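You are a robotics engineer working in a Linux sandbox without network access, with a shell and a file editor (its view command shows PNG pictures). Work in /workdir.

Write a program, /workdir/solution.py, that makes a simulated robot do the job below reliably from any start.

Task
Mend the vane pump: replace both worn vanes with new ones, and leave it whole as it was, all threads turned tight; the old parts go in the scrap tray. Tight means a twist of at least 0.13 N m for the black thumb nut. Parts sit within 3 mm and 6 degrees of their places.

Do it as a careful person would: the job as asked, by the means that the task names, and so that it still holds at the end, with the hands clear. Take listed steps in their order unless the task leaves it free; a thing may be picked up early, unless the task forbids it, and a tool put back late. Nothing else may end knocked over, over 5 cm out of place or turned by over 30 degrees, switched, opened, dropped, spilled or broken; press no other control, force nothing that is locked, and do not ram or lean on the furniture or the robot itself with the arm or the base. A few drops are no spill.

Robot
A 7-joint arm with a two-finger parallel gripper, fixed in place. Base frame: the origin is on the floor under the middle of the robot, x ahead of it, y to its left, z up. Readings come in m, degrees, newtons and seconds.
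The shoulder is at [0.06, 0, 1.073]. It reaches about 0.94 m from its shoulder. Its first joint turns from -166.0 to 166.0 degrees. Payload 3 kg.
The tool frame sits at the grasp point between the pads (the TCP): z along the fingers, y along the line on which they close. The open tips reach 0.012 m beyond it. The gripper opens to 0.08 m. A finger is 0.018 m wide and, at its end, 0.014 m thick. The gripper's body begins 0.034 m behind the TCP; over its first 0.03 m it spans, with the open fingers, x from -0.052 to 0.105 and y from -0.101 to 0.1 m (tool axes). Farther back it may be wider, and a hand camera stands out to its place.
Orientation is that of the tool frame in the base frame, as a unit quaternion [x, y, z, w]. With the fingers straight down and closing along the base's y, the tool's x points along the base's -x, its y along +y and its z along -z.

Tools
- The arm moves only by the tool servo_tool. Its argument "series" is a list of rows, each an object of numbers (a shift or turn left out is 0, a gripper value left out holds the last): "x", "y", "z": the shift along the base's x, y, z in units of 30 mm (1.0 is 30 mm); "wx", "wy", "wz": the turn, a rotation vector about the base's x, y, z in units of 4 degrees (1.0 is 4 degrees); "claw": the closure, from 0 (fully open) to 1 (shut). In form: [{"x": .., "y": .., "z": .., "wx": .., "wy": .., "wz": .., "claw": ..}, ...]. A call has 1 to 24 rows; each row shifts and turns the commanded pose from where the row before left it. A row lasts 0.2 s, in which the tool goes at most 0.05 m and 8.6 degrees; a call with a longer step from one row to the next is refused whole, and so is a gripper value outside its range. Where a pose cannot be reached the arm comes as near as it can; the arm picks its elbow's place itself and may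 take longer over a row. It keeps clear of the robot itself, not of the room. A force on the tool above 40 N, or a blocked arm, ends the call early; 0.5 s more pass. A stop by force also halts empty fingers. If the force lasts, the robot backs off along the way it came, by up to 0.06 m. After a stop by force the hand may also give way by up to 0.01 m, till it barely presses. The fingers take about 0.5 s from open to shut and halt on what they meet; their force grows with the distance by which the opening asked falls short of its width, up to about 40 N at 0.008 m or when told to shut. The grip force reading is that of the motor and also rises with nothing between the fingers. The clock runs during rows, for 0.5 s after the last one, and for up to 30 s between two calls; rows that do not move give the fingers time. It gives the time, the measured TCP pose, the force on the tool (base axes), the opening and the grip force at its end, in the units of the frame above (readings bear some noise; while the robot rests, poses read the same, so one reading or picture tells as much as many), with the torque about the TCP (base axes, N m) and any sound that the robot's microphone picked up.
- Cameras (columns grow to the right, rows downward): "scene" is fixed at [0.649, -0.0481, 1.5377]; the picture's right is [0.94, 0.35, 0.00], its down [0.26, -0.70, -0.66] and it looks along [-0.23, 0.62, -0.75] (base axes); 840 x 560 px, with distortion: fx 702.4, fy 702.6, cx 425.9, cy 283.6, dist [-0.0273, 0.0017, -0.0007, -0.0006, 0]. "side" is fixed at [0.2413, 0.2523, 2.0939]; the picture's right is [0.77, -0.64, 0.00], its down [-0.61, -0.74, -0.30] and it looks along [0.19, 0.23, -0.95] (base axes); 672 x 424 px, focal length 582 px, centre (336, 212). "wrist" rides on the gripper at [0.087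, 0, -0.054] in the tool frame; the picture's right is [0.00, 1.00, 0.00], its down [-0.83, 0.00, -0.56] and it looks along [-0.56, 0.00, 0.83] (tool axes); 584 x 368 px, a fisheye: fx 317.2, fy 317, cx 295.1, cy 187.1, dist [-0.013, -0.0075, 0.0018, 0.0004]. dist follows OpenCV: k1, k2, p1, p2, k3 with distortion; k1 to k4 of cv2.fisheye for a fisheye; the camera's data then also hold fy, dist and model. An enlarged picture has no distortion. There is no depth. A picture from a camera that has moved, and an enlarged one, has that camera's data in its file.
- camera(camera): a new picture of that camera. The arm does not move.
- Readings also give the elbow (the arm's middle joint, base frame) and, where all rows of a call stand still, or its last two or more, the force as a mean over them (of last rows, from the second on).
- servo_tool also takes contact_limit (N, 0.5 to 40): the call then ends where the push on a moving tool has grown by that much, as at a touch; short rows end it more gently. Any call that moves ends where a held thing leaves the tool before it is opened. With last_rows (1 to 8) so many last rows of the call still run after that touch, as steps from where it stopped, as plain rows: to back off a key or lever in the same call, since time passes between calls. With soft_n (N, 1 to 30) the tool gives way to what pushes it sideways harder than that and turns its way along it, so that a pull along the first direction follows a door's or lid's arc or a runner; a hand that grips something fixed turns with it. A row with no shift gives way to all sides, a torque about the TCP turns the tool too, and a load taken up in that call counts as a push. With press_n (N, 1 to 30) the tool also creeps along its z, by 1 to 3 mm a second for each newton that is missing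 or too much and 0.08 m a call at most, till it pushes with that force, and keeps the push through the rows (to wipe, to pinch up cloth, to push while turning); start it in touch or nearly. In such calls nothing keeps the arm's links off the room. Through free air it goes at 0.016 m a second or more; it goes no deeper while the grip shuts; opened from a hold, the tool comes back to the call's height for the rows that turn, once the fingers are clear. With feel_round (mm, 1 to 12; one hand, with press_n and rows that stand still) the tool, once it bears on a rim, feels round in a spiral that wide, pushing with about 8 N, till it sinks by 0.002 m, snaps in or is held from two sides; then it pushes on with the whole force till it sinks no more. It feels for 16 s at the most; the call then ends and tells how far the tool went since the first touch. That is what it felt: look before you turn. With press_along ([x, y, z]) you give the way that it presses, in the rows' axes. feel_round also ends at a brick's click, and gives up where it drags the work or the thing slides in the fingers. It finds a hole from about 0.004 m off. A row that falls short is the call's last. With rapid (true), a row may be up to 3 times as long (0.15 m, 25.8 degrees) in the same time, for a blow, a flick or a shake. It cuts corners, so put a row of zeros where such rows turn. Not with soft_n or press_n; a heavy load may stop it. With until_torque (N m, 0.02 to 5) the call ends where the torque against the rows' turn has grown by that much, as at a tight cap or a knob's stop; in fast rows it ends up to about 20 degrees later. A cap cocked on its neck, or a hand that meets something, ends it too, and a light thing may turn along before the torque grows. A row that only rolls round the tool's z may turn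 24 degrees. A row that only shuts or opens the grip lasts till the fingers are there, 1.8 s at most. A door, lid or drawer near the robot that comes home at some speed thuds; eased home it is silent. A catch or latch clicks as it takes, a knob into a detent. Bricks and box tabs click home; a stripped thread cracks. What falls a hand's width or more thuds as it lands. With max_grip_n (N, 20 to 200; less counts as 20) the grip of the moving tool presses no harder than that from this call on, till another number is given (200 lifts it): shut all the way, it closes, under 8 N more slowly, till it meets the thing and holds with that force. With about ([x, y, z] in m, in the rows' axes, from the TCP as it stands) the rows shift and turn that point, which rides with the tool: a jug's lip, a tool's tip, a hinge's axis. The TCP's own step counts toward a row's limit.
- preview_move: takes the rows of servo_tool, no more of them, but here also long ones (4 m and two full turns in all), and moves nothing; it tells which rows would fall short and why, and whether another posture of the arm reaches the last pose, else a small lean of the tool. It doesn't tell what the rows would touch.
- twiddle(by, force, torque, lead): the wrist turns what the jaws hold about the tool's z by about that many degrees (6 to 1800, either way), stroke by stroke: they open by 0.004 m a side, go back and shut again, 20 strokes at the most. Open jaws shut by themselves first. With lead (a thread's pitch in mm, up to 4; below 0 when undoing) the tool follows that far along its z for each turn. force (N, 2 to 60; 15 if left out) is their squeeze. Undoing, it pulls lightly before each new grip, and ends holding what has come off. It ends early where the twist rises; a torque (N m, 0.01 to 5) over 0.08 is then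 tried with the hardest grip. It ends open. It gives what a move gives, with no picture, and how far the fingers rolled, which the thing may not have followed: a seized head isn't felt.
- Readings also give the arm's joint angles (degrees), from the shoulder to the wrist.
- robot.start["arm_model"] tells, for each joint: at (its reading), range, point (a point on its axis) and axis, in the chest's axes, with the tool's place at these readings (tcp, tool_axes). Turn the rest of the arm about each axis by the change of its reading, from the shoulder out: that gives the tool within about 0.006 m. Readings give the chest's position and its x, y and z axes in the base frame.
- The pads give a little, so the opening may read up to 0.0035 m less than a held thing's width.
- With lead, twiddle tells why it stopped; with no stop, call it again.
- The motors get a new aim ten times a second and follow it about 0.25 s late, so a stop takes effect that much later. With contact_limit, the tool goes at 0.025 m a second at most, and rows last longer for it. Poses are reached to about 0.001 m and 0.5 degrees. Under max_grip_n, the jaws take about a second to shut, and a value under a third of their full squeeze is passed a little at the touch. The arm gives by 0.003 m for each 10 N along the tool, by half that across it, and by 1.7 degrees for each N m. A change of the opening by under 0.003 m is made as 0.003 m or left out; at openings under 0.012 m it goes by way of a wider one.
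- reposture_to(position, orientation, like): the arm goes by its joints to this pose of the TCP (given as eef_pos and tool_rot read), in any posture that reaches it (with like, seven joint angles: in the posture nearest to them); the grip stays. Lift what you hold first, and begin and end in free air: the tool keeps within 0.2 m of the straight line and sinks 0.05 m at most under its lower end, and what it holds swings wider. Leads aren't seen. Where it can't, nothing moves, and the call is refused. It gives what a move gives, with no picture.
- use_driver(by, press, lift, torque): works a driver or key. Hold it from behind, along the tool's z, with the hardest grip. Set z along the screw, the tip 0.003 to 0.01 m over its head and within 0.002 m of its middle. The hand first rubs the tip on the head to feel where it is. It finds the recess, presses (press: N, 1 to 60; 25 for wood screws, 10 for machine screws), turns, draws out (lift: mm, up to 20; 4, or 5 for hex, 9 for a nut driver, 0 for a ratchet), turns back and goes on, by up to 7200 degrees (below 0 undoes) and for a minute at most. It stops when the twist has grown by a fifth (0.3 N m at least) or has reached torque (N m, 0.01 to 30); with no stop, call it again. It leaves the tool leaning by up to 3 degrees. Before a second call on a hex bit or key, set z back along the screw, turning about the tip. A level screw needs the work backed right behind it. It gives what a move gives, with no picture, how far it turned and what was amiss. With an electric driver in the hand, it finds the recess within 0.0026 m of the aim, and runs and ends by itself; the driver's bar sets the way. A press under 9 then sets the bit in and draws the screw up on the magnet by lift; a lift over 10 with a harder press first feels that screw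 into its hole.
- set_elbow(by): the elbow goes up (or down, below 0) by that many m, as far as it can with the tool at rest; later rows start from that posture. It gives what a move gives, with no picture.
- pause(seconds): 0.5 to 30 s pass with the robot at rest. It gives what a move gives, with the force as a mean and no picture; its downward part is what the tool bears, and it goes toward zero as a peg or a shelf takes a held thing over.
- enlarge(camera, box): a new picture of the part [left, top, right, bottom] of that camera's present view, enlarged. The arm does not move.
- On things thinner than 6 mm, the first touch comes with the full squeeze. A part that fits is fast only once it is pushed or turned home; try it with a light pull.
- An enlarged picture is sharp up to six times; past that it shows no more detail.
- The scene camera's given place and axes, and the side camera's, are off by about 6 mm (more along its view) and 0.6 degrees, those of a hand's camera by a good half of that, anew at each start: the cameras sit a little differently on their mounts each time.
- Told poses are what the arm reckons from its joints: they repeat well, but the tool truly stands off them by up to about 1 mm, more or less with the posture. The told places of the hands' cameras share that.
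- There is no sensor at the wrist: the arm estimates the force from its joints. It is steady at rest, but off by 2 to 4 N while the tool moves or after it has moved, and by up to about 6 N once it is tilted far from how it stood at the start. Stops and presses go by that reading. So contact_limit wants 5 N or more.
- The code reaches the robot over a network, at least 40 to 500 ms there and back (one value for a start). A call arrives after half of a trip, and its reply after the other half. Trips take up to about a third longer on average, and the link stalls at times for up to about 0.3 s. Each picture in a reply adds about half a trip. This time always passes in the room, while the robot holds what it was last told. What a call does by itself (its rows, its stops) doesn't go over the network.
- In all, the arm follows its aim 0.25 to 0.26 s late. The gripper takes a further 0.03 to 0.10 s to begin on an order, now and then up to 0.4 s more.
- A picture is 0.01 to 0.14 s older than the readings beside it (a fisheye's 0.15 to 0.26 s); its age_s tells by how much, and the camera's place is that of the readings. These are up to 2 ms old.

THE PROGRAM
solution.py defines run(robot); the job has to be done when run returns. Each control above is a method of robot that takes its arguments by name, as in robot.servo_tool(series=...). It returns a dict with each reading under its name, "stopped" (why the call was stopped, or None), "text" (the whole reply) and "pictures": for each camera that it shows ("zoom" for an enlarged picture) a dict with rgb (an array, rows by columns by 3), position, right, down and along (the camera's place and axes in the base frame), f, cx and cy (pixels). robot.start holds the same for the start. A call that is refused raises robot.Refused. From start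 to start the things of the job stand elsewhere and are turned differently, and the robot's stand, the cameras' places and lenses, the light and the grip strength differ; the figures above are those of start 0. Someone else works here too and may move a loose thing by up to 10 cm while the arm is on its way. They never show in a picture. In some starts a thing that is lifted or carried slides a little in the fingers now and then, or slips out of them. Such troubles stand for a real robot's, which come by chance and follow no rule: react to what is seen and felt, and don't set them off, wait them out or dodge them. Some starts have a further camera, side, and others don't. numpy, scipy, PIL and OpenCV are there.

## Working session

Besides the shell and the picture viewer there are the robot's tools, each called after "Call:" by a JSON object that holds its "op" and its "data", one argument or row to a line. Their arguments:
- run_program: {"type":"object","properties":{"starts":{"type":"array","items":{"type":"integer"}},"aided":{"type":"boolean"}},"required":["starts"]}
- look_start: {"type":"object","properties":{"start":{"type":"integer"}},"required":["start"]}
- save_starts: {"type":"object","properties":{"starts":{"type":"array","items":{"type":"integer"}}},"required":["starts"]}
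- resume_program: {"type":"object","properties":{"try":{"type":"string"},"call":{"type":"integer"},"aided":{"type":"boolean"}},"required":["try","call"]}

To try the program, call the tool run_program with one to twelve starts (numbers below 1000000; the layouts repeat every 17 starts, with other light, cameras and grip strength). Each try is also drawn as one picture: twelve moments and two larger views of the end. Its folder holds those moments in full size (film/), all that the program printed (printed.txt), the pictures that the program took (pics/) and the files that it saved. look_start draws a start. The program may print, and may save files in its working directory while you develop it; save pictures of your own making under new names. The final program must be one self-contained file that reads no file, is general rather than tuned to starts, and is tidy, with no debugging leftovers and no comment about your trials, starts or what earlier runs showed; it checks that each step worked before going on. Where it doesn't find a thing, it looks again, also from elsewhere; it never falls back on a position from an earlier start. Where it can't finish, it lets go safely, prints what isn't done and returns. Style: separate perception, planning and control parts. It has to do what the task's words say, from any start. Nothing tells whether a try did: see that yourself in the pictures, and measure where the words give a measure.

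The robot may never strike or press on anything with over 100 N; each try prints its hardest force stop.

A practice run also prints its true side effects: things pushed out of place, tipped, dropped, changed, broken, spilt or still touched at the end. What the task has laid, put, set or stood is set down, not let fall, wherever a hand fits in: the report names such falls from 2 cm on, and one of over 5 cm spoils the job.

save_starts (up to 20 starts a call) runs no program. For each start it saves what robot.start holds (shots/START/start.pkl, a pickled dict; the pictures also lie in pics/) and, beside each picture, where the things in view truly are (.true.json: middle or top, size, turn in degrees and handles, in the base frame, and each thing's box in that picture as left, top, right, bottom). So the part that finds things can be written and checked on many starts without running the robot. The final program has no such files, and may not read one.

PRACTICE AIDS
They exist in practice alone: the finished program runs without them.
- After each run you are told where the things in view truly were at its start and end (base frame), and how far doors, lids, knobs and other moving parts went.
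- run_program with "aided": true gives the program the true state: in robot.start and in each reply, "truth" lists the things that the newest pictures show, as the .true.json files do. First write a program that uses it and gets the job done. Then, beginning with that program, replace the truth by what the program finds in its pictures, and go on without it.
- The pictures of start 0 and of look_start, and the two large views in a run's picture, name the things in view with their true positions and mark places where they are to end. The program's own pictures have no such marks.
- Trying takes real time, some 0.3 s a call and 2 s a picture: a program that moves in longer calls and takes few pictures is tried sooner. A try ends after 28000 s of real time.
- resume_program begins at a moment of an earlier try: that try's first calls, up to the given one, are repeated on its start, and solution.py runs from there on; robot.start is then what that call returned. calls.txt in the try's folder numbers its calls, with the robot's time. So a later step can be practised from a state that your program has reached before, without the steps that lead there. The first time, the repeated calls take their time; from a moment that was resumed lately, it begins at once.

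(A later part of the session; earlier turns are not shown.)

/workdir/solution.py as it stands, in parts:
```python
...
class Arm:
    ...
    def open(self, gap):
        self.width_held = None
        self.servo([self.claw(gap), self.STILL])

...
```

Call:
{"op": "run_program", "data": {
  "starts": [122,123,124,125,126,127,128,129,130,131,132,133],
  "aided": false
}}

```text
start 122: the program ran to its end; ended at 1121 s after 475 calls; force stops 0; side effects: none; picture: runs/018_start122/film.png
truly, at the start (base frame, m): stator ring middle [0.513, 0.513, 0.771], turned -45.0 degrees; end cover middle [0.513, 0.513, 0.795], turned -45.0 degrees; oil baffle middle [0.513, 0.513, 0.801], turned -45.0 degrees; new vane middle [0.756, 0.369, 0.759], turned -45.0 degrees; new vane middle [0.793, 0.332, 0.759], turned -45.0 degrees; black thumb nut middle [0.483, 0.542, 0.808], turned -45.0 degrees; black thumb nut middle [0.542, 0.483, 0.808], turned -45.0 degrees; scrap tray top [0.348, 0.715, 0.744], turned -24.0 degrees; scrap tray middle [0.348, 0.715, 0.752], turned -24.0 degrees
truly, at the end (base frame, m): stator ring middle [0.512, 0.513, 0.771], turned -45.0 degrees; end cover middle [0.513, 0.513, 0.795], turned -45.0 degrees; oil baffle middle [0.513, 0.513, 0.801], turned -45.0 degrees; new vane middle [0.496, 0.514, 0.771], turned -45.0 degrees; new vane middle [0.514, 0.496, 0.771], turned -45.0 degrees; black thumb nut middle [0.483, 0.542, 0.808], turned 57.0 degrees; black thumb nut middle [0.542, 0.483, 0.808], turned 51.0 degrees; worn vane middle [0.33, 0.723, 0.759], turned -45.0 degrees; worn vane middle [0.367, 0.707, 0.759], turned -45.0 degrees; scrap tray top [0.348, 0.715, 0.744], turned -24.0 degrees; vane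 pump leaflet middle [0.663, 0.759, 0.873], turned -39.0 degrees; scrap tray middle [0.348, 0.715, 0.752], turned -24.0 degrees
A thumb nut takes 0.19 N m.
A thumb nut takes 0.39 N m.
The pump is mended.

start 123: the program ran to its end; ended at 1133 s after 459 calls; force stops 0; side effects: none; picture: runs/018_start123/film.png
truly, at the start (base frame, m): stator ring middle [0.477, 0.548, 0.771], turned -45.0 degrees; end cover middle [0.477, 0.548, 0.795], turned -45.0 degrees; oil baffle middle [0.477, 0.548, 0.801], turned -45.0 degrees; new vane middle [0.721, 0.404, 0.759], turned -45.0 degrees; new vane middle [0.757, 0.367, 0.759], turned -45.0 degrees; black thumb nut middle [0.448, 0.578, 0.808], turned -45.0 degrees; black thumb nut middle [0.507, 0.518, 0.808], turned -45.0 degrees; scrap tray top [0.325, 0.739, 0.744], turned -39.0 degrees
truly, at the end (base frame, m): stator ring middle [0.478, 0.548, 0.771], turned -45.0 degrees; end cover middle [0.477, 0.548, 0.795], turned -45.0 degrees; oil baffle middle [0.477, 0.549, 0.801], turned -45.0 degrees; new vane middle [0.478, 0.531, 0.771], turned -45.0 degrees; new vane middle [0.46, 0.549, 0.771], turned -45.0 degrees; black thumb nut middle [0.448, 0.578, 0.808], turned 61.0 degrees; black thumb nut middle [0.507, 0.518, 0.808], turned 67.0 degrees; worn vane middle [0.309, 0.75, 0.759], turned 15.0 degrees; worn vane middle [0.34, 0.726, 0.759], turned -45.0 degrees; scrap tray top [0.325, 0.739, 0.744], turned -39.0 degrees; vane pump leaflet middle [0.674, 0.75, 0.873], turned -45.0 degrees; scrap tray middle [0.325, 0.739, 0.752], turned -39.0 degrees
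A thumb nut takes 0.19 N m.
A thumb nut takes 0.24 N m.
The pump is mended.

start 124: the program ran to its end; ended at 1287 s after 488 calls; force stops 0; side effects: none; picture: runs/018_start124/film.png
truly, at the start (base frame, m): stator ring middle [0.336, 0.477, 0.771], turned -45.0 degrees; end cover middle [0.336, 0.477, 0.795], turned -45.0 degrees; oil baffle middle [0.336, 0.477, 0.801], turned -45.0 degrees; new vane middle [0.579, 0.333, 0.759], turned -45.0 degrees; new vane middle [0.616, 0.296, 0.759], turned -45.0 degrees; black thumb nut middle [0.306, 0.507, 0.808], turned -45.0 degrees; black thumb nut middle [0.365, 0.448, 0.808], turned -45.0 degrees; scrap tray top [0.136, 0.635, 0.744], turned -77.0 degrees; scrap tray middle [0.136, 0.635, 0.752], turned -77.0 degrees
truly, at the end (base frame, m): stator ring middle [0.336, 0.477, 0.771], turned -45.0 degrees; end cover middle [0.336, 0.477, 0.795], turned -45.0 degrees; oil baffle middle [0.335, 0.477, 0.801], turned -45.0 degrees; new vane middle [0.319, 0.478, 0.771], turned -45.0 degrees; new vane middle [0.337, 0.46, 0.771], turned -45.0 degrees; black thumb nut middle [0.306, 0.507, 0.808], turned 36.0 degrees; black thumb nut middle [0.365, 0.448, 0.808], turned 51.0 degrees; worn vane middle [0.141, 0.615, 0.759], turned -45.0 degrees; worn vane middle [0.131, 0.654, 0.759], turned -45.0 degrees; scrap tray top [0.136, 0.635, 0.744], turned -77.0 degrees; vane pump leaflet middle [0.515, 0.629, 0.873], turned -60.0 degrees; scrap tray middle [0.136, 0.635, 0.752], turned -77.0 degrees
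Trouble in the step 'take the stator ring off': it slipped out of the fingers.
A thumb nut takes 0.22 N m.
A thumb nut takes 0.18 N m.
The pump is mended.

start 125: the program ran to its end; ended at 1214 s after 523 calls; force stops 0; side effects: none; picture: runs/018_start125/film.png
truly, at the start (base frame, m): stator ring middle [0.513, 0.371, 0.771], turned -45.0 degrees; end cover middle [0.513, 0.371, 0.795], turned -45.0 degrees; oil baffle middle [0.513, 0.371, 0.801], turned -45.0 degrees; new vane middle [0.756, 0.227, 0.759], turned -45.0 degrees; new vane middle [0.793, 0.19, 0.759], turned -45.0 degrees; black thumb nut middle [0.483, 0.401, 0.808], turned -45.0 degrees; black thumb nut middle [0.542, 0.342, 0.808], turned -45.0 degrees; scrap tray top [0.288, 0.527, 0.744], turned -70.0 degrees
truly, at the end (base frame, m): stator ring middle [0.513, 0.372, 0.771], turned -45.0 degrees; end cover middle [0.513, 0.371, 0.795], turned -45.0 degrees; oil baffle middle [0.513, 0.371, 0.801], turned -45.0 degrees; new vane middle [0.513, 0.354, 0.771], turned -45.0 degrees; new vane middle [0.495, 0.372, 0.771], turned -45.0 degrees; black thumb nut middle [0.483, 0.401, 0.808], turned 97.0 degrees; black thumb nut middle [0.542, 0.342, 0.808], turned 47.0 degrees; worn vane middle [0.296, 0.508, 0.759], turned -45.0 degrees; worn vane middle [0.282, 0.546, 0.759], turned -45.0 degrees; scrap tray top [0.288, 0.527, 0.744], turned -70.0 degrees; vane pump leaflet middle [0.69, 0.618, 0.873], turned -47.0 degrees; scrap tray middle [0.288, 0.527, 0.752], turned -70.0 degrees
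Trouble in the step 'take a thumb nut off': the nut is not between the fingers.
A thumb nut takes 0.19 N m.
solution.py:526: RuntimeWarning: overflow encountered in square
  hits, chance = [np.exp(-(view.edge_distances[(ways + by) % View.WAYS, rows, columns] / slack) ** 2)
A thumb nut takes 0.22 N m.
The pump is mended.

start 126: the program ran to its end; ended at 1121 s after 486 calls; force stops 0; side effects: none; picture: runs/018_start126/film.png
truly, at the start (base frame, m): stator ring middle [0.548, 0.477, 0.771], turned -45.0 degrees; end cover middle [0.548, 0.477, 0.795], turned -45.0 degrees; oil baffle middle [0.548, 0.477, 0.801], turned -45.0 degrees; new vane middle [0.791, 0.333, 0.759], turned -45.0 degrees; new vane middle [0.828, 0.296, 0.759], turned -45.0 degrees; black thumb nut middle [0.518, 0.507, 0.808], turned -45.0 degrees; black thumb nut middle [0.578, 0.448, 0.808], turned -45.0 degrees; scrap tray top [0.347, 0.614, 0.744], turned -14.0 degrees; scrap tray middle [0.347, 0.614, 0.752], turned -14.0 degrees
truly, at the end (base frame, m): stator ring middle [0.548, 0.477, 0.771], turned -45.0 degrees; end cover middle [0.548, 0.477, 0.795], turned -45.0 degrees; oil baffle middle [0.548, 0.478, 0.801], turned -45.0 degrees; new vane middle [0.549, 0.46, 0.771], turned -45.0 degrees; new vane middle [0.531, 0.478, 0.771], turned -45.0 degrees; black thumb nut middle [0.518, 0.507, 0.808], turned 57.0 degrees; black thumb nut middle [0.578, 0.448, 0.808], turned 50.0 degrees; worn vane middle [0.327, 0.619, 0.759], turned -46.0 degrees; worn vane middle [0.366, 0.61, 0.759], turned -45.0 degrees; scrap tray top [0.347, 0.614, 0.744], turned -14.0 degrees; vane pump leaflet middle [0.679, 0.688, 0.873], turned -44.0 degrees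; scrap tray middle [0.347, 0.614, 0.752], turned -14.0 degrees
A thumb nut takes 0.23 N m.
A thumb nut takes 0.28 N m.
The pump is mended.

start 127: the program ran to its end; ended at 1173 s after 484 calls; force stops 0; side effects: none; picture: runs/018_start127/film.png
truly, at the start (base frame, m): stator ring middle [0.336, 0.477, 0.771], turned -45.0 degrees; end cover middle [0.336, 0.477, 0.795], turned -45.0 degrees; oil baffle middle [0.336, 0.477, 0.801], turned -45.0 degrees; new vane middle [0.579, 0.333, 0.759], turned -45.0 degrees; new vane middle [0.616, 0.296, 0.759], turned -45.0 degrees; black thumb nut middle [0.306, 0.507, 0.808], turned -45.0 degrees; black thumb nut middle [0.366, 0.448, 0.808], turned -45.0 degrees; scrap tray top [0.173, 0.742, 0.744], turned -45.0 degrees; vane pump leaflet middle [0.483, 0.596, 0.873], turned -45.0 degrees
truly, at the end (base frame, m): stator ring middle [0.336, 0.477, 0.771], turned -45.0 degrees; end cover middle [0.336, 0.477, 0.795], turned -45.0 degrees; oil baffle middle [0.336, 0.477, 0.801], turned -45.0 degrees; black thumb nut middle [0.306, 0.507, 0.808], turned 48.0 degrees; black thumb nut middle [0.366, 0.448, 0.808], turned 66.0 degrees; worn vane middle [0.187, 0.728, 0.759], turned 46.0 degrees; worn vane middle [0.158, 0.755, 0.759], turned -75.0 degrees; scrap tray top [0.173, 0.742, 0.744], turned -45.0 degrees; vane pump leaflet middle [0.483, 0.596, 0.873], turned -45.0 degrees; scrap tray middle [0.173, 0.742, 0.752], turned -45.0 degrees
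A thumb nut takes 0.21 N m.
A thumb nut takes 0.20 N m.
The pump is mended.

start 128: the program ran to its end; ended at 1069 s after 457 calls; force stops 0; side effects: none; picture: runs/018_start128/film.png
truly, at the start (base frame, m): stator ring middle [0.407, 0.407, 0.771], turned -45.0 degrees; end cover middle [0.407, 0.407, 0.795], turned -45.0 degrees; oil baffle middle [0.407, 0.407, 0.801], turned -45.0 degrees; new vane middle [0.65, 0.262, 0.759], turned -45.0 degrees; new vane middle [0.687, 0.226, 0.759], turned -45.0 degrees; black thumb nut middle [0.377, 0.436, 0.808], turned -45.0 degrees; black thumb nut middle [0.436, 0.377, 0.808], turned -45.0 degrees; scrap tray top [0.243, 0.698, 0.744], turned -62.0 degrees; vane pump leaflet middle [0.574, 0.674, 0.873], turned -50.0 degrees; scrap tray middle [0.243, 0.698, 0.752], turned -62.0 degrees
truly, at the end (base frame, m): stator ring middle [0.407, 0.407, 0.771], turned -45.0 degrees; end cover middle [0.407, 0.407, 0.795], turned -45.0 degrees; oil baffle middle [0.406, 0.407, 0.801], turned -45.0 degrees; new vane middle [0.408, 0.39, 0.771], turned -45.0 degrees; new vane middle [0.389, 0.407, 0.771], turned -45.0 degrees; black thumb nut middle [0.377, 0.436, 0.808], turned 65.0 degrees; black thumb nut middle [0.436, 0.377, 0.808], turned 45.0 degrees; worn vane middle [0.253, 0.68, 0.759], turned -45.0 degrees; worn vane middle [0.235, 0.716, 0.759], turned -45.0 degrees; scrap tray top [0.243, 0.698, 0.744], turned -62.0 degrees; vane pump leaflet middle [0.574, 0.674, 0.873], turned -50.0 degrees; scrap tray middle [0.243, 0.698, 0.752], turned -62.0 degrees
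A thumb nut takes 0.28 N m.
A thumb nut takes 0.24 N m.
The pump is mended.

start 129: the program ran to its end; ended at 1144 s after 467 calls; force stops 0; side effects: none; picture: runs/018_start129/film.png
truly, at the start (base frame, m): stator ring middle [0.513, 0.513, 0.771], turned -45.0 degrees; end cover middle [0.513, 0.513, 0.795], turned -45.0 degrees; oil baffle middle [0.513, 0.513, 0.801], turned -45.0 degrees; new vane middle [0.756, 0.369, 0.759], turned -45.0 degrees; new vane middle [0.793, 0.332, 0.759], turned -45.0 degrees; black thumb nut middle [0.483, 0.542, 0.808], turned -45.0 degrees; black thumb nut middle [0.542, 0.483, 0.808], turned -45.0 degrees; scrap tray top [0.384, 0.694, 0.744], turned -61.0 degrees
truly, at the end (base frame, m): stator ring middle [0.512, 0.513, 0.771], turned -45.0 degrees; end cover middle [0.513, 0.513, 0.795], turned -45.0 degrees; oil baffle middle [0.512, 0.512, 0.801], turned -45.0 degrees; new vane middle [0.496, 0.514, 0.771], turned -45.0 degrees; new vane middle [0.513, 0.496, 0.771], turned -45.0 degrees; black thumb nut middle [0.483, 0.542, 0.808], turned 38.0 degrees; black thumb nut middle [0.542, 0.483, 0.808], turned 52.0 degrees; worn vane middle [0.375, 0.711, 0.759], turned -45.0 degrees; worn vane middle [0.394, 0.677, 0.759], turned -45.0 degrees; scrap tray top [0.384, 0.694, 0.744], turned -61.0 degrees; scrap tray middle [0.384, 0.694, 0.752], turned -61.0 degrees; vane pump leaflet middle [0.652, 0.785, 0.873], turned -42.0 degrees
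A thumb nut takes 0.30 N m.
A thumb nut takes 0.27 N m.
The pump is mended.

start 130: the program ran to its end; ended at 1175 s after 481 calls; force stops 0; side effects: none; picture: runs/018_start130/film.png
truly, at the start (base frame, m): stator ring middle [0.477, 0.477, 0.771], turned -45.0 degrees; end cover middle [0.477, 0.477, 0.795], turned -45.0 degrees; oil baffle middle [0.477, 0.477, 0.801], turned -45.0 degrees; new vane middle [0.721, 0.333, 0.759], turned -45.0 degrees; new vane middle [0.757, 0.296, 0.759], turned -45.0 degrees; black thumb nut middle [0.448, 0.507, 0.808], turned -45.0 degrees; black thumb nut middle [0.507, 0.448, 0.808], turned -45.0 degrees; scrap tray top [0.275, 0.663, 0.744], turned -33.0 degrees
truly, at the end (base frame, m): 
Trouble in the step 'put a new vane in the rotor': it slipped out of the fingers.
A thumb nut takes 0.27 N m.
A thumb nut takes 0.28 N m.
The pump is mended.

start 131: the program ran to its end; ended at 1171 s after 455 calls; force stops 0; side effects: none; picture: runs/018_start131/film.png
truly, at the start (base frame, m): stator ring middle [0.371, 0.513, 0.771], turned -45.0 degrees; end cover middle [0.371, 0.513, 0.795], turned -45.0 degrees; oil baffle middle [0.371, 0.513, 0.801], turned -45.0 degrees; new vane middle [0.614, 0.368, 0.759], turned -45.0 degrees; new vane middle [0.651, 0.332, 0.759], turned -45.0 degrees; black thumb nut middle [0.342, 0.542, 0.808], turned -45.0 degrees; black thumb nut middle [0.401, 0.483, 0.808], turned -45.0 degrees; scrap tray top [0.188, 0.678, 0.744], turned -24.0 degrees
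truly, at the end (base frame, m): stator ring middle [0.371, 0.513, 0.771], turned -45.0 degrees; end cover middle [0.372, 0.513, 0.795], turned -45.0 degrees; oil baffle middle [0.371, 0.513, 0.801], turned -45.0 degrees; new vane middle [0.372, 0.495, 0.771], turned -45.0 degrees; new vane middle [0.354, 0.513, 0.771], turned -45.0 degrees; black thumb nut middle [0.342, 0.542, 0.808], turned 43.0 degrees; black thumb nut middle [0.401, 0.483, 0.808], turned 45.0 degrees; worn vane middle [0.205, 0.669, 0.759], turned -45.0 degrees; worn vane middle [0.17, 0.686, 0.759], turned -45.0 degrees; scrap tray top [0.188, 0.678, 0.744], turned -24.0 degrees; scrap tray middle [0.188, 0.678, 0.752], turned -24.0 degrees; vane pump leaflet middle [0.473, 0.817, 0.873], turned -39.0 degrees
A thumb nut takes 0.21 N m.
A thumb nut takes 0.26 N m.
The pump is mended.

start 132: the program ran to its end; ended at 1264 s after 475 calls; force stops 0; side effects: none; picture: runs/018_start132/film.png
truly, at the start (base frame, m): stator ring middle [0.513, 0.513, 0.771], turned -45.0 degrees; end cover middle [0.513, 0.513, 0.795], turned -45.0 degrees; oil baffle middle [0.513, 0.513, 0.801], turned -45.0 degrees; new vane middle [0.756, 0.368, 0.759], turned -45.0 degrees; new vane middle [0.793, 0.332, 0.759], turned -45.0 degrees; black thumb nut middle [0.483, 0.542, 0.808], turned -45.0 degrees; black thumb nut middle [0.542, 0.483, 0.808], turned -45.0 degrees; scrap tray top [0.311, 0.638, 0.744], turned -82.0 degrees
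truly, at the end (base frame, m): stator ring middle [0.512, 0.513, 0.771], turned -45.0 degrees; end cover middle [0.513, 0.513, 0.795], turned -45.0 degrees; oil baffle middle [0.513, 0.513, 0.801], turned -44.0 degrees; new vane middle [0.495, 0.513, 0.771], turned -45.0 degrees; new vane middle [0.513, 0.495, 0.771], turned -45.0 degrees; black thumb nut middle [0.483, 0.542, 0.808], turned 64.0 degrees; black thumb nut middle [0.542, 0.483, 0.808], turned 60.0 degrees; worn vane middle [0.308, 0.658, 0.759], turned -44.0 degrees; worn vane middle [0.314, 0.618, 0.759], turned -45.0 degrees; scrap tray top [0.311, 0.638, 0.744], turned -82.0 degrees; scrap tray middle [0.311, 0.638, 0.752], turned -82.0 degrees; vane pump leaflet middle [0.634, 0.838, 0.873], turned -45.0 degrees
A thumb nut takes 0.24 N m.
A thumb nut takes 0.24 N m.
The pump is mended.

start 133: the program ran to its end; ended at 1101 s after 458 calls; force stops 0; side effects: none; picture: runs/018_start133/film.png
truly, at the start (base frame, m): stator ring middle [0.407, 0.407, 0.771], turned -45.0 degrees; end cover middle [0.407, 0.407, 0.795], turned -45.0 degrees; oil baffle middle [0.407, 0.407, 0.801], turned -45.0 degrees; new vane middle [0.65, 0.262, 0.759], turned -45.0 degrees; new vane middle [0.687, 0.226, 0.759], turned -45.0 degrees; black thumb nut middle [0.377, 0.436, 0.808], turned -45.0 degrees; black thumb nut middle [0.436, 0.377, 0.808], turned -45.0 degrees; scrap tray top [0.219, 0.524, 0.744], turned -20.0 degrees; scrap tray middle [0.219, 0.524, 0.752], turned -20.0 degrees
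truly, at the end (base frame, m): stator ring middle [0.407, 0.407, 0.771], turned -45.0 degrees; end cover middle [0.407, 0.407, 0.795], turned -45.0 degrees; oil baffle middle [0.406, 0.407, 0.801], turned -45.0 degrees; new vane middle [0.408, 0.39, 0.771], turned -45.0 degrees; new vane middle [0.389, 0.408, 0.771], turned -45.0 degrees; black thumb nut middle [0.377, 0.436, 0.808], turned 32.0 degrees; black thumb nut middle [0.436, 0.377, 0.808], turned 46.0 degrees; worn vane middle [0.236, 0.517, 0.759], turned -45.0 degrees; worn vane middle [0.199, 0.532, 0.759], turned -45.0 degrees; scrap tray top [0.219, 0.525, 0.744], turned -20.0 degrees; scrap tray middle [0.219, 0.525, 0.752], turned -20.0 degrees; vane pump leaflet middle [0.503, 0.725, 0.873], turned -51.0 degrees
A thumb nut takes 0.22 N m.
A thumb nut takes 0.34 N m.
The pump is mended.
```

View /workdir/runs/018_start130/film.png

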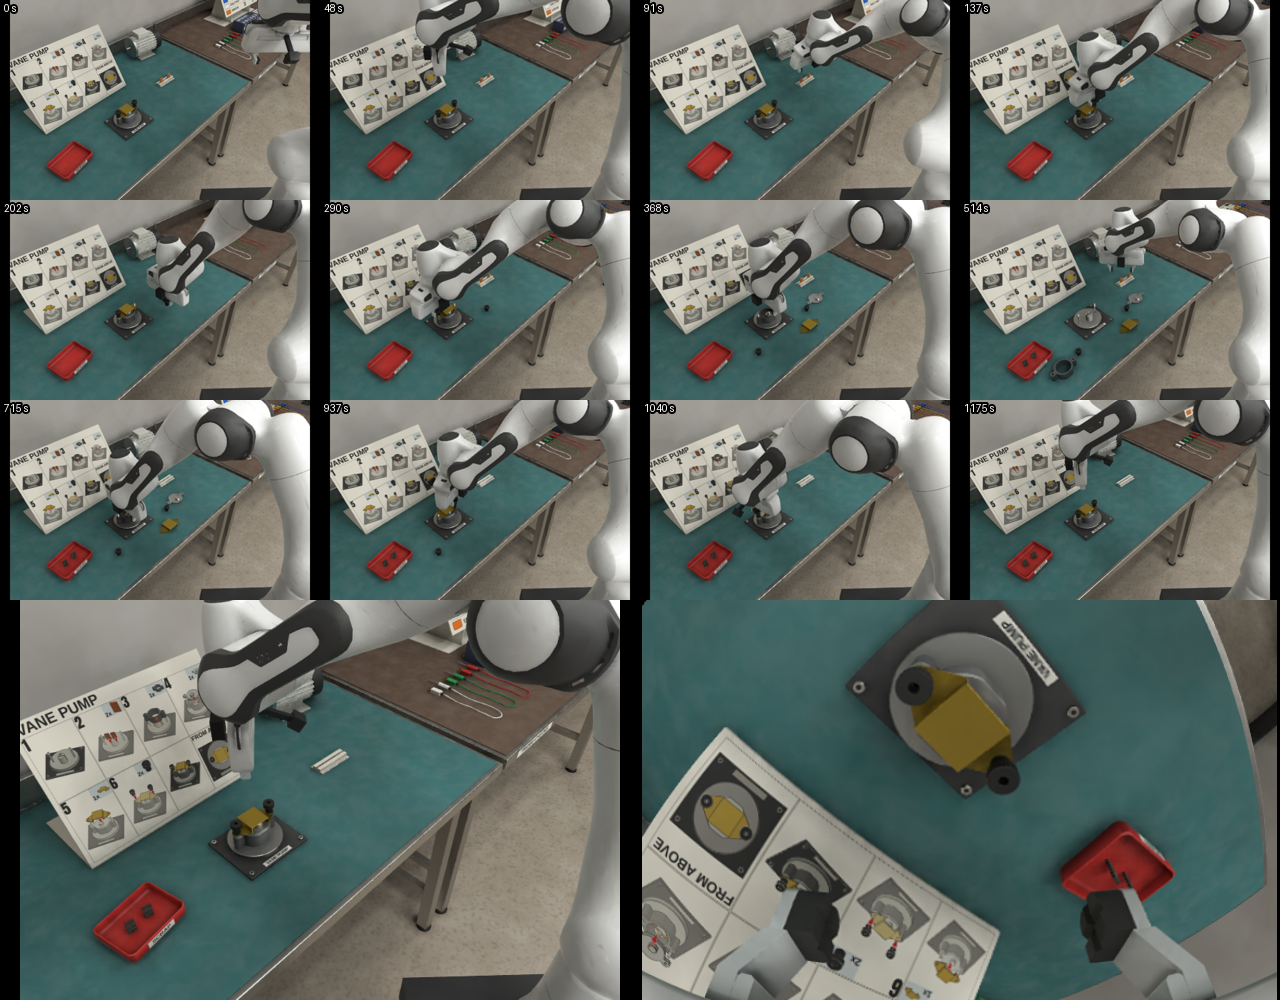

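View /workdir/runs/018_start127/film.png

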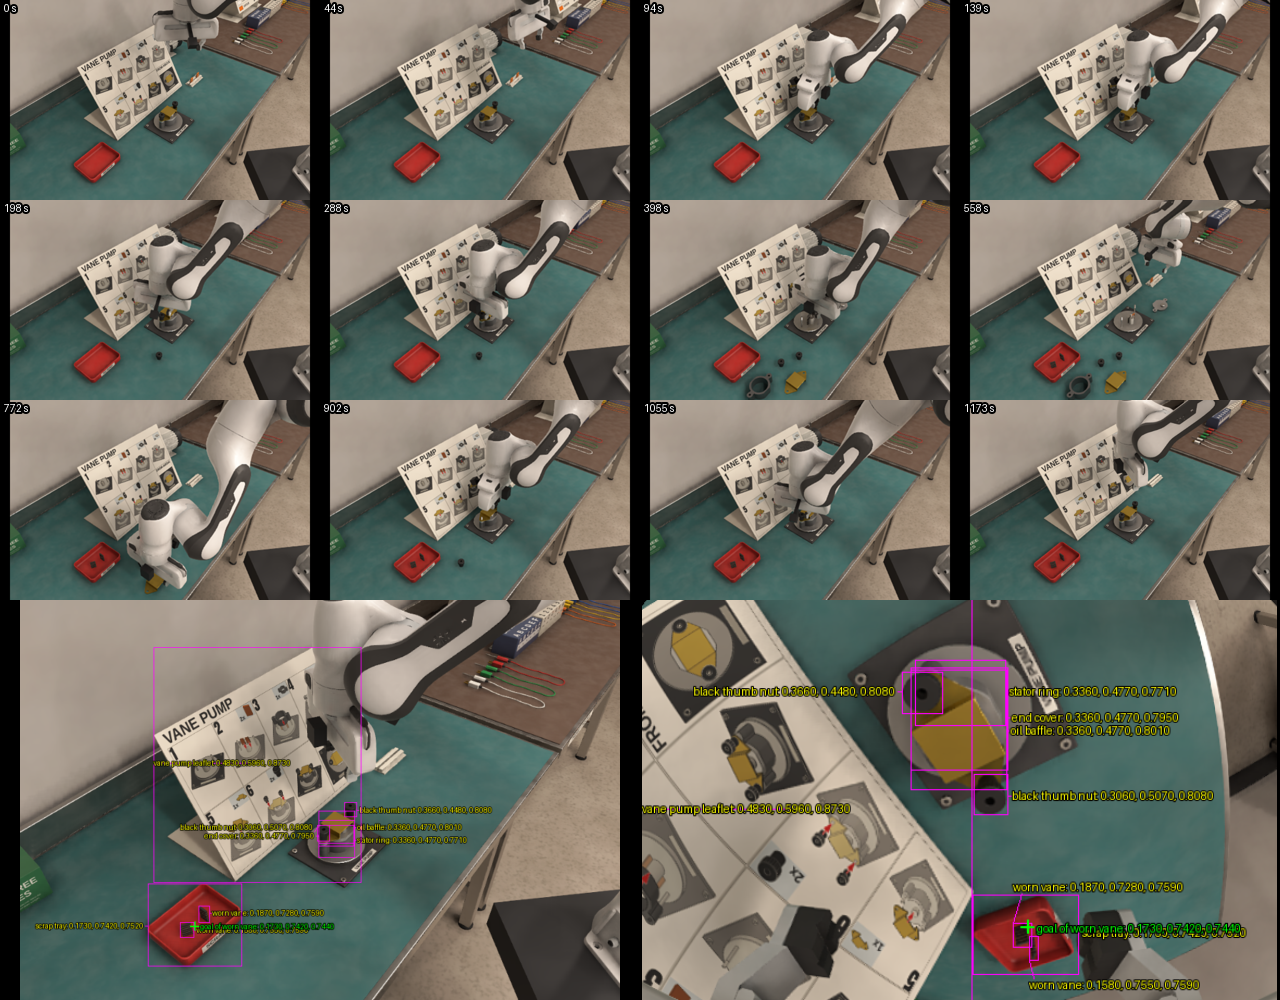

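```bash
cd /workdir && ls runs/018_start130 runs/018_start130/film; ls runs/018_start130/pics | tail -20; ls runs/018_start130/pics | wc -l; tail -15 runs/018_start130/calls.txt; sed -n 505,535p solution.py; grep -n "edge_distances" solution.py
```

```text
runs/018_start130:
calls.txt
film
film.png
pics
printed.txt
solution.py

runs/018_start130/film:
00_0s.png
01_48s.png
02_91s.png
03_137s.png
04_202s.png
05_290s.png
06_368s.png
07_514s.png
08_715s.png
09_937s.png
10_1040s.png
11_1175s.png
512_zoom.json
512_zoom.png
514_zoom.json
514_zoom.png
516_zoom.json
516_zoom.png
518_zoom.json
518_zoom.png
522_zoom.json
522_zoom.png
525_zoom.json
525_zoom.png
527_zoom.json
527_zoom.png
529_zoom.json
529_zoom.png
531_zoom.json
531_zoom.png
533_zoom.json
533_zoom.png
156
467 1143.1 s servo_tool
468 1145.7 s reposture_to
469 1150.0 s servo_tool
470 1150.2 s enlarge
471 1154.0 s servo_tool
472 1154.2 s enlarge
473 1156.9 s servo_tool
474 1157.1 s enlarge
475 1161.0 s servo_tool
476 1161.2 s enlarge
477 1165.8 s servo_tool
478 1166.1 s enlarge
479 1169.9 s servo_tool
480 1170.1 s enlarge
481 1174.8 s servo_tool
        slopes = np.linalg.norm(profile[:, 3:] - profile[:, :-3], axis=2) / 1.5
        before, here, after = slopes[:, :-2], slopes[:, 1:-1], slopes[:, 2:]
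        offsets = ((steps[3:] + steps[:-3]) / 2)[1:-1]
        strengths = here * (here >= before) * (here > after)
        best = (strengths / (strengths + 0.25) * np.exp(-(offsets / reach) ** 2)).argmax(axis=1)
        chosen = np.arange(len(pixels)), best
        bend = np.minimum((before - 2 * here + after)[chosen], -1e-6)
        return offsets[best] + np.clip(0.25 * (before - after)[chosen] / bend, -0.25, 0.25), strengths[chosen]


def agreement(kind, view, poses, tolerance, edges=None):
    """How well each of many poses agrees with a view, from 0 to 1, given a tolerance in mm."""
    local = (inverse(view.frame) @ poses).astype(np.float32)
    turns, shifts = local[:, :3, :3].transpose(0, 2, 1), local[:, None, :3, 3]
    if edges is None:
        edges = kind.shape.outlines(-(shifts @ local[:, :3, :3])[:, 0])
    points, tangents = edges[..., :3] @ turns + shifts, edges[..., 3:] @ turns
    along = tangents[..., :2] * points[..., 2:] - points[..., :2] * tangents[..., 2:]
    ways = np.rint(np.arctan2(along[..., 1], along[..., 0]) * (View.WAYS / np.pi)).astype(np.int32)
    rows, columns, seen = view.visible(points)
    slack = 1.0 + tolerance * view.f / np.maximum(points[..., 2], 1.0)
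    hits, chance = [np.exp(-(view.edge_distances[(ways + by) % View.WAYS, rows, columns] / slack) ** 2)
                    for by in (0, View.WAYS // 2)]
    weights, share = view.weights[rows, columns] * seen, seen.mean(axis=1)
    score = np.sum(hits * (1 - 0.4 * chance) * weights, axis=1) / (weights.sum(axis=1) + 1e-6)
    score *= share / (0.8 * share + 0.2)
    if kind.tint:
        rows, columns, seen = view.visible(kind.tinted @ turns + shifts)
        share = (np.sum(view.mask(kind.tint)[rows, columns] & seen, axis=1) + 0.5) / (seen.sum(axis=1) + 1.0)
        score *= np.minimum(0.15 + 1.1 * share, 1.0)
    return score
485:    def edge_distances(self):
526:    hits, chance = [np.exp(-(view.edge_distances[(ways + by) % View.WAYS, rows, columns] / slack) ** 2)
```

```bash
cd /workdir && cat > tmp/sheet.py <<'E'
import sys,glob,json,re
from PIL import Image, ImageDraw
run,lo,hi,out=sys.argv[1],float(sys.argv[2]),float(sys.argv[3]),sys.argv[4]
fs=sorted(glob.glob(f'runs/{run}/pics/*.png'))
n=len(fs); fs=fs[int(lo*n):int(hi*n)]
W,H=380,260
cols=4; rows=(len(fs)+cols-1)//cols
S=Image.new('RGB',(W*cols,H*rows))
for i,f in enumerate(fs):
    im=Image.open(f).convert('RGB'); im.thumbnail((W,H))
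    ImageDraw.Draw(im).text((3,3),f.split('/')[-1],fill=(255,255,0))
    S.paste(im,(W*(i%cols),H*(i//cols)))
S.save(out); print(n,len(fs))
E
python3 tmp/sheet.py 018_start130 0.42 0.73 tmp/s130.png; python3 tmp/sheet.py 018_start127 0.45 0.73 tmp/s127.png; sed -n 478,500p solution.py
```

```text
78 24
74 21
    def blobs(self, tint, least):
        """The middles of the patches of a colour that have at least so many pixels, largest first."""
        _, _, stats, middles = cv2.connectedComponentsWithStats(self.mask(tint).astype(np.uint8))
        areas = stats[1:, cv2.CC_STAT_AREA]
        return [middles[1 + i] for i in np.argsort(-areas) if areas[i] >= least]

    @cached_property
    def edge_distances(self):
        """For each of several directions, every pixel's distance from the nearest edge that runs that way."""
        across, down = cv2.Sobel(self.tone, cv2.CV_32F, 1, 0) / 8, cv2.Sobel(self.tone, cv2.CV_32F, 0, 1) / 8
        channel = np.hypot(across, down).argmax(axis=2)[..., None]
        across, down = [np.take_along_axis(slope, channel, 2)[..., 0] for slope in (across, down)]
        least = 1000 * max(0.05, 2.2 * np.median(np.hypot(across, down)))
        edges = cv2.Canny((1000 * across).astype(np.int16), (1000 * down).astype(np.int16), least, 1.6 * least,
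                          L2gradient=True) > 0
        ways = np.arctan2(across, -down) * self.WAYS / np.pi
        return np.array([cv2.distanceTransform((~edges | (np.abs(wrap(ways - way, self.WAYS)) > 0.9)).astype(np.uint8),
                                               cv2.DIST_L2, 3) for way in range(self.WAYS)])

    def find_edges(self, pixels, normals, reach):
        """How far along its normal the likeliest edge lies from each pixel, and how strong it is."""
        steps = np.arange(-reach - 1.5, reach + 1.51, 0.5)
        profile = 0.0
```

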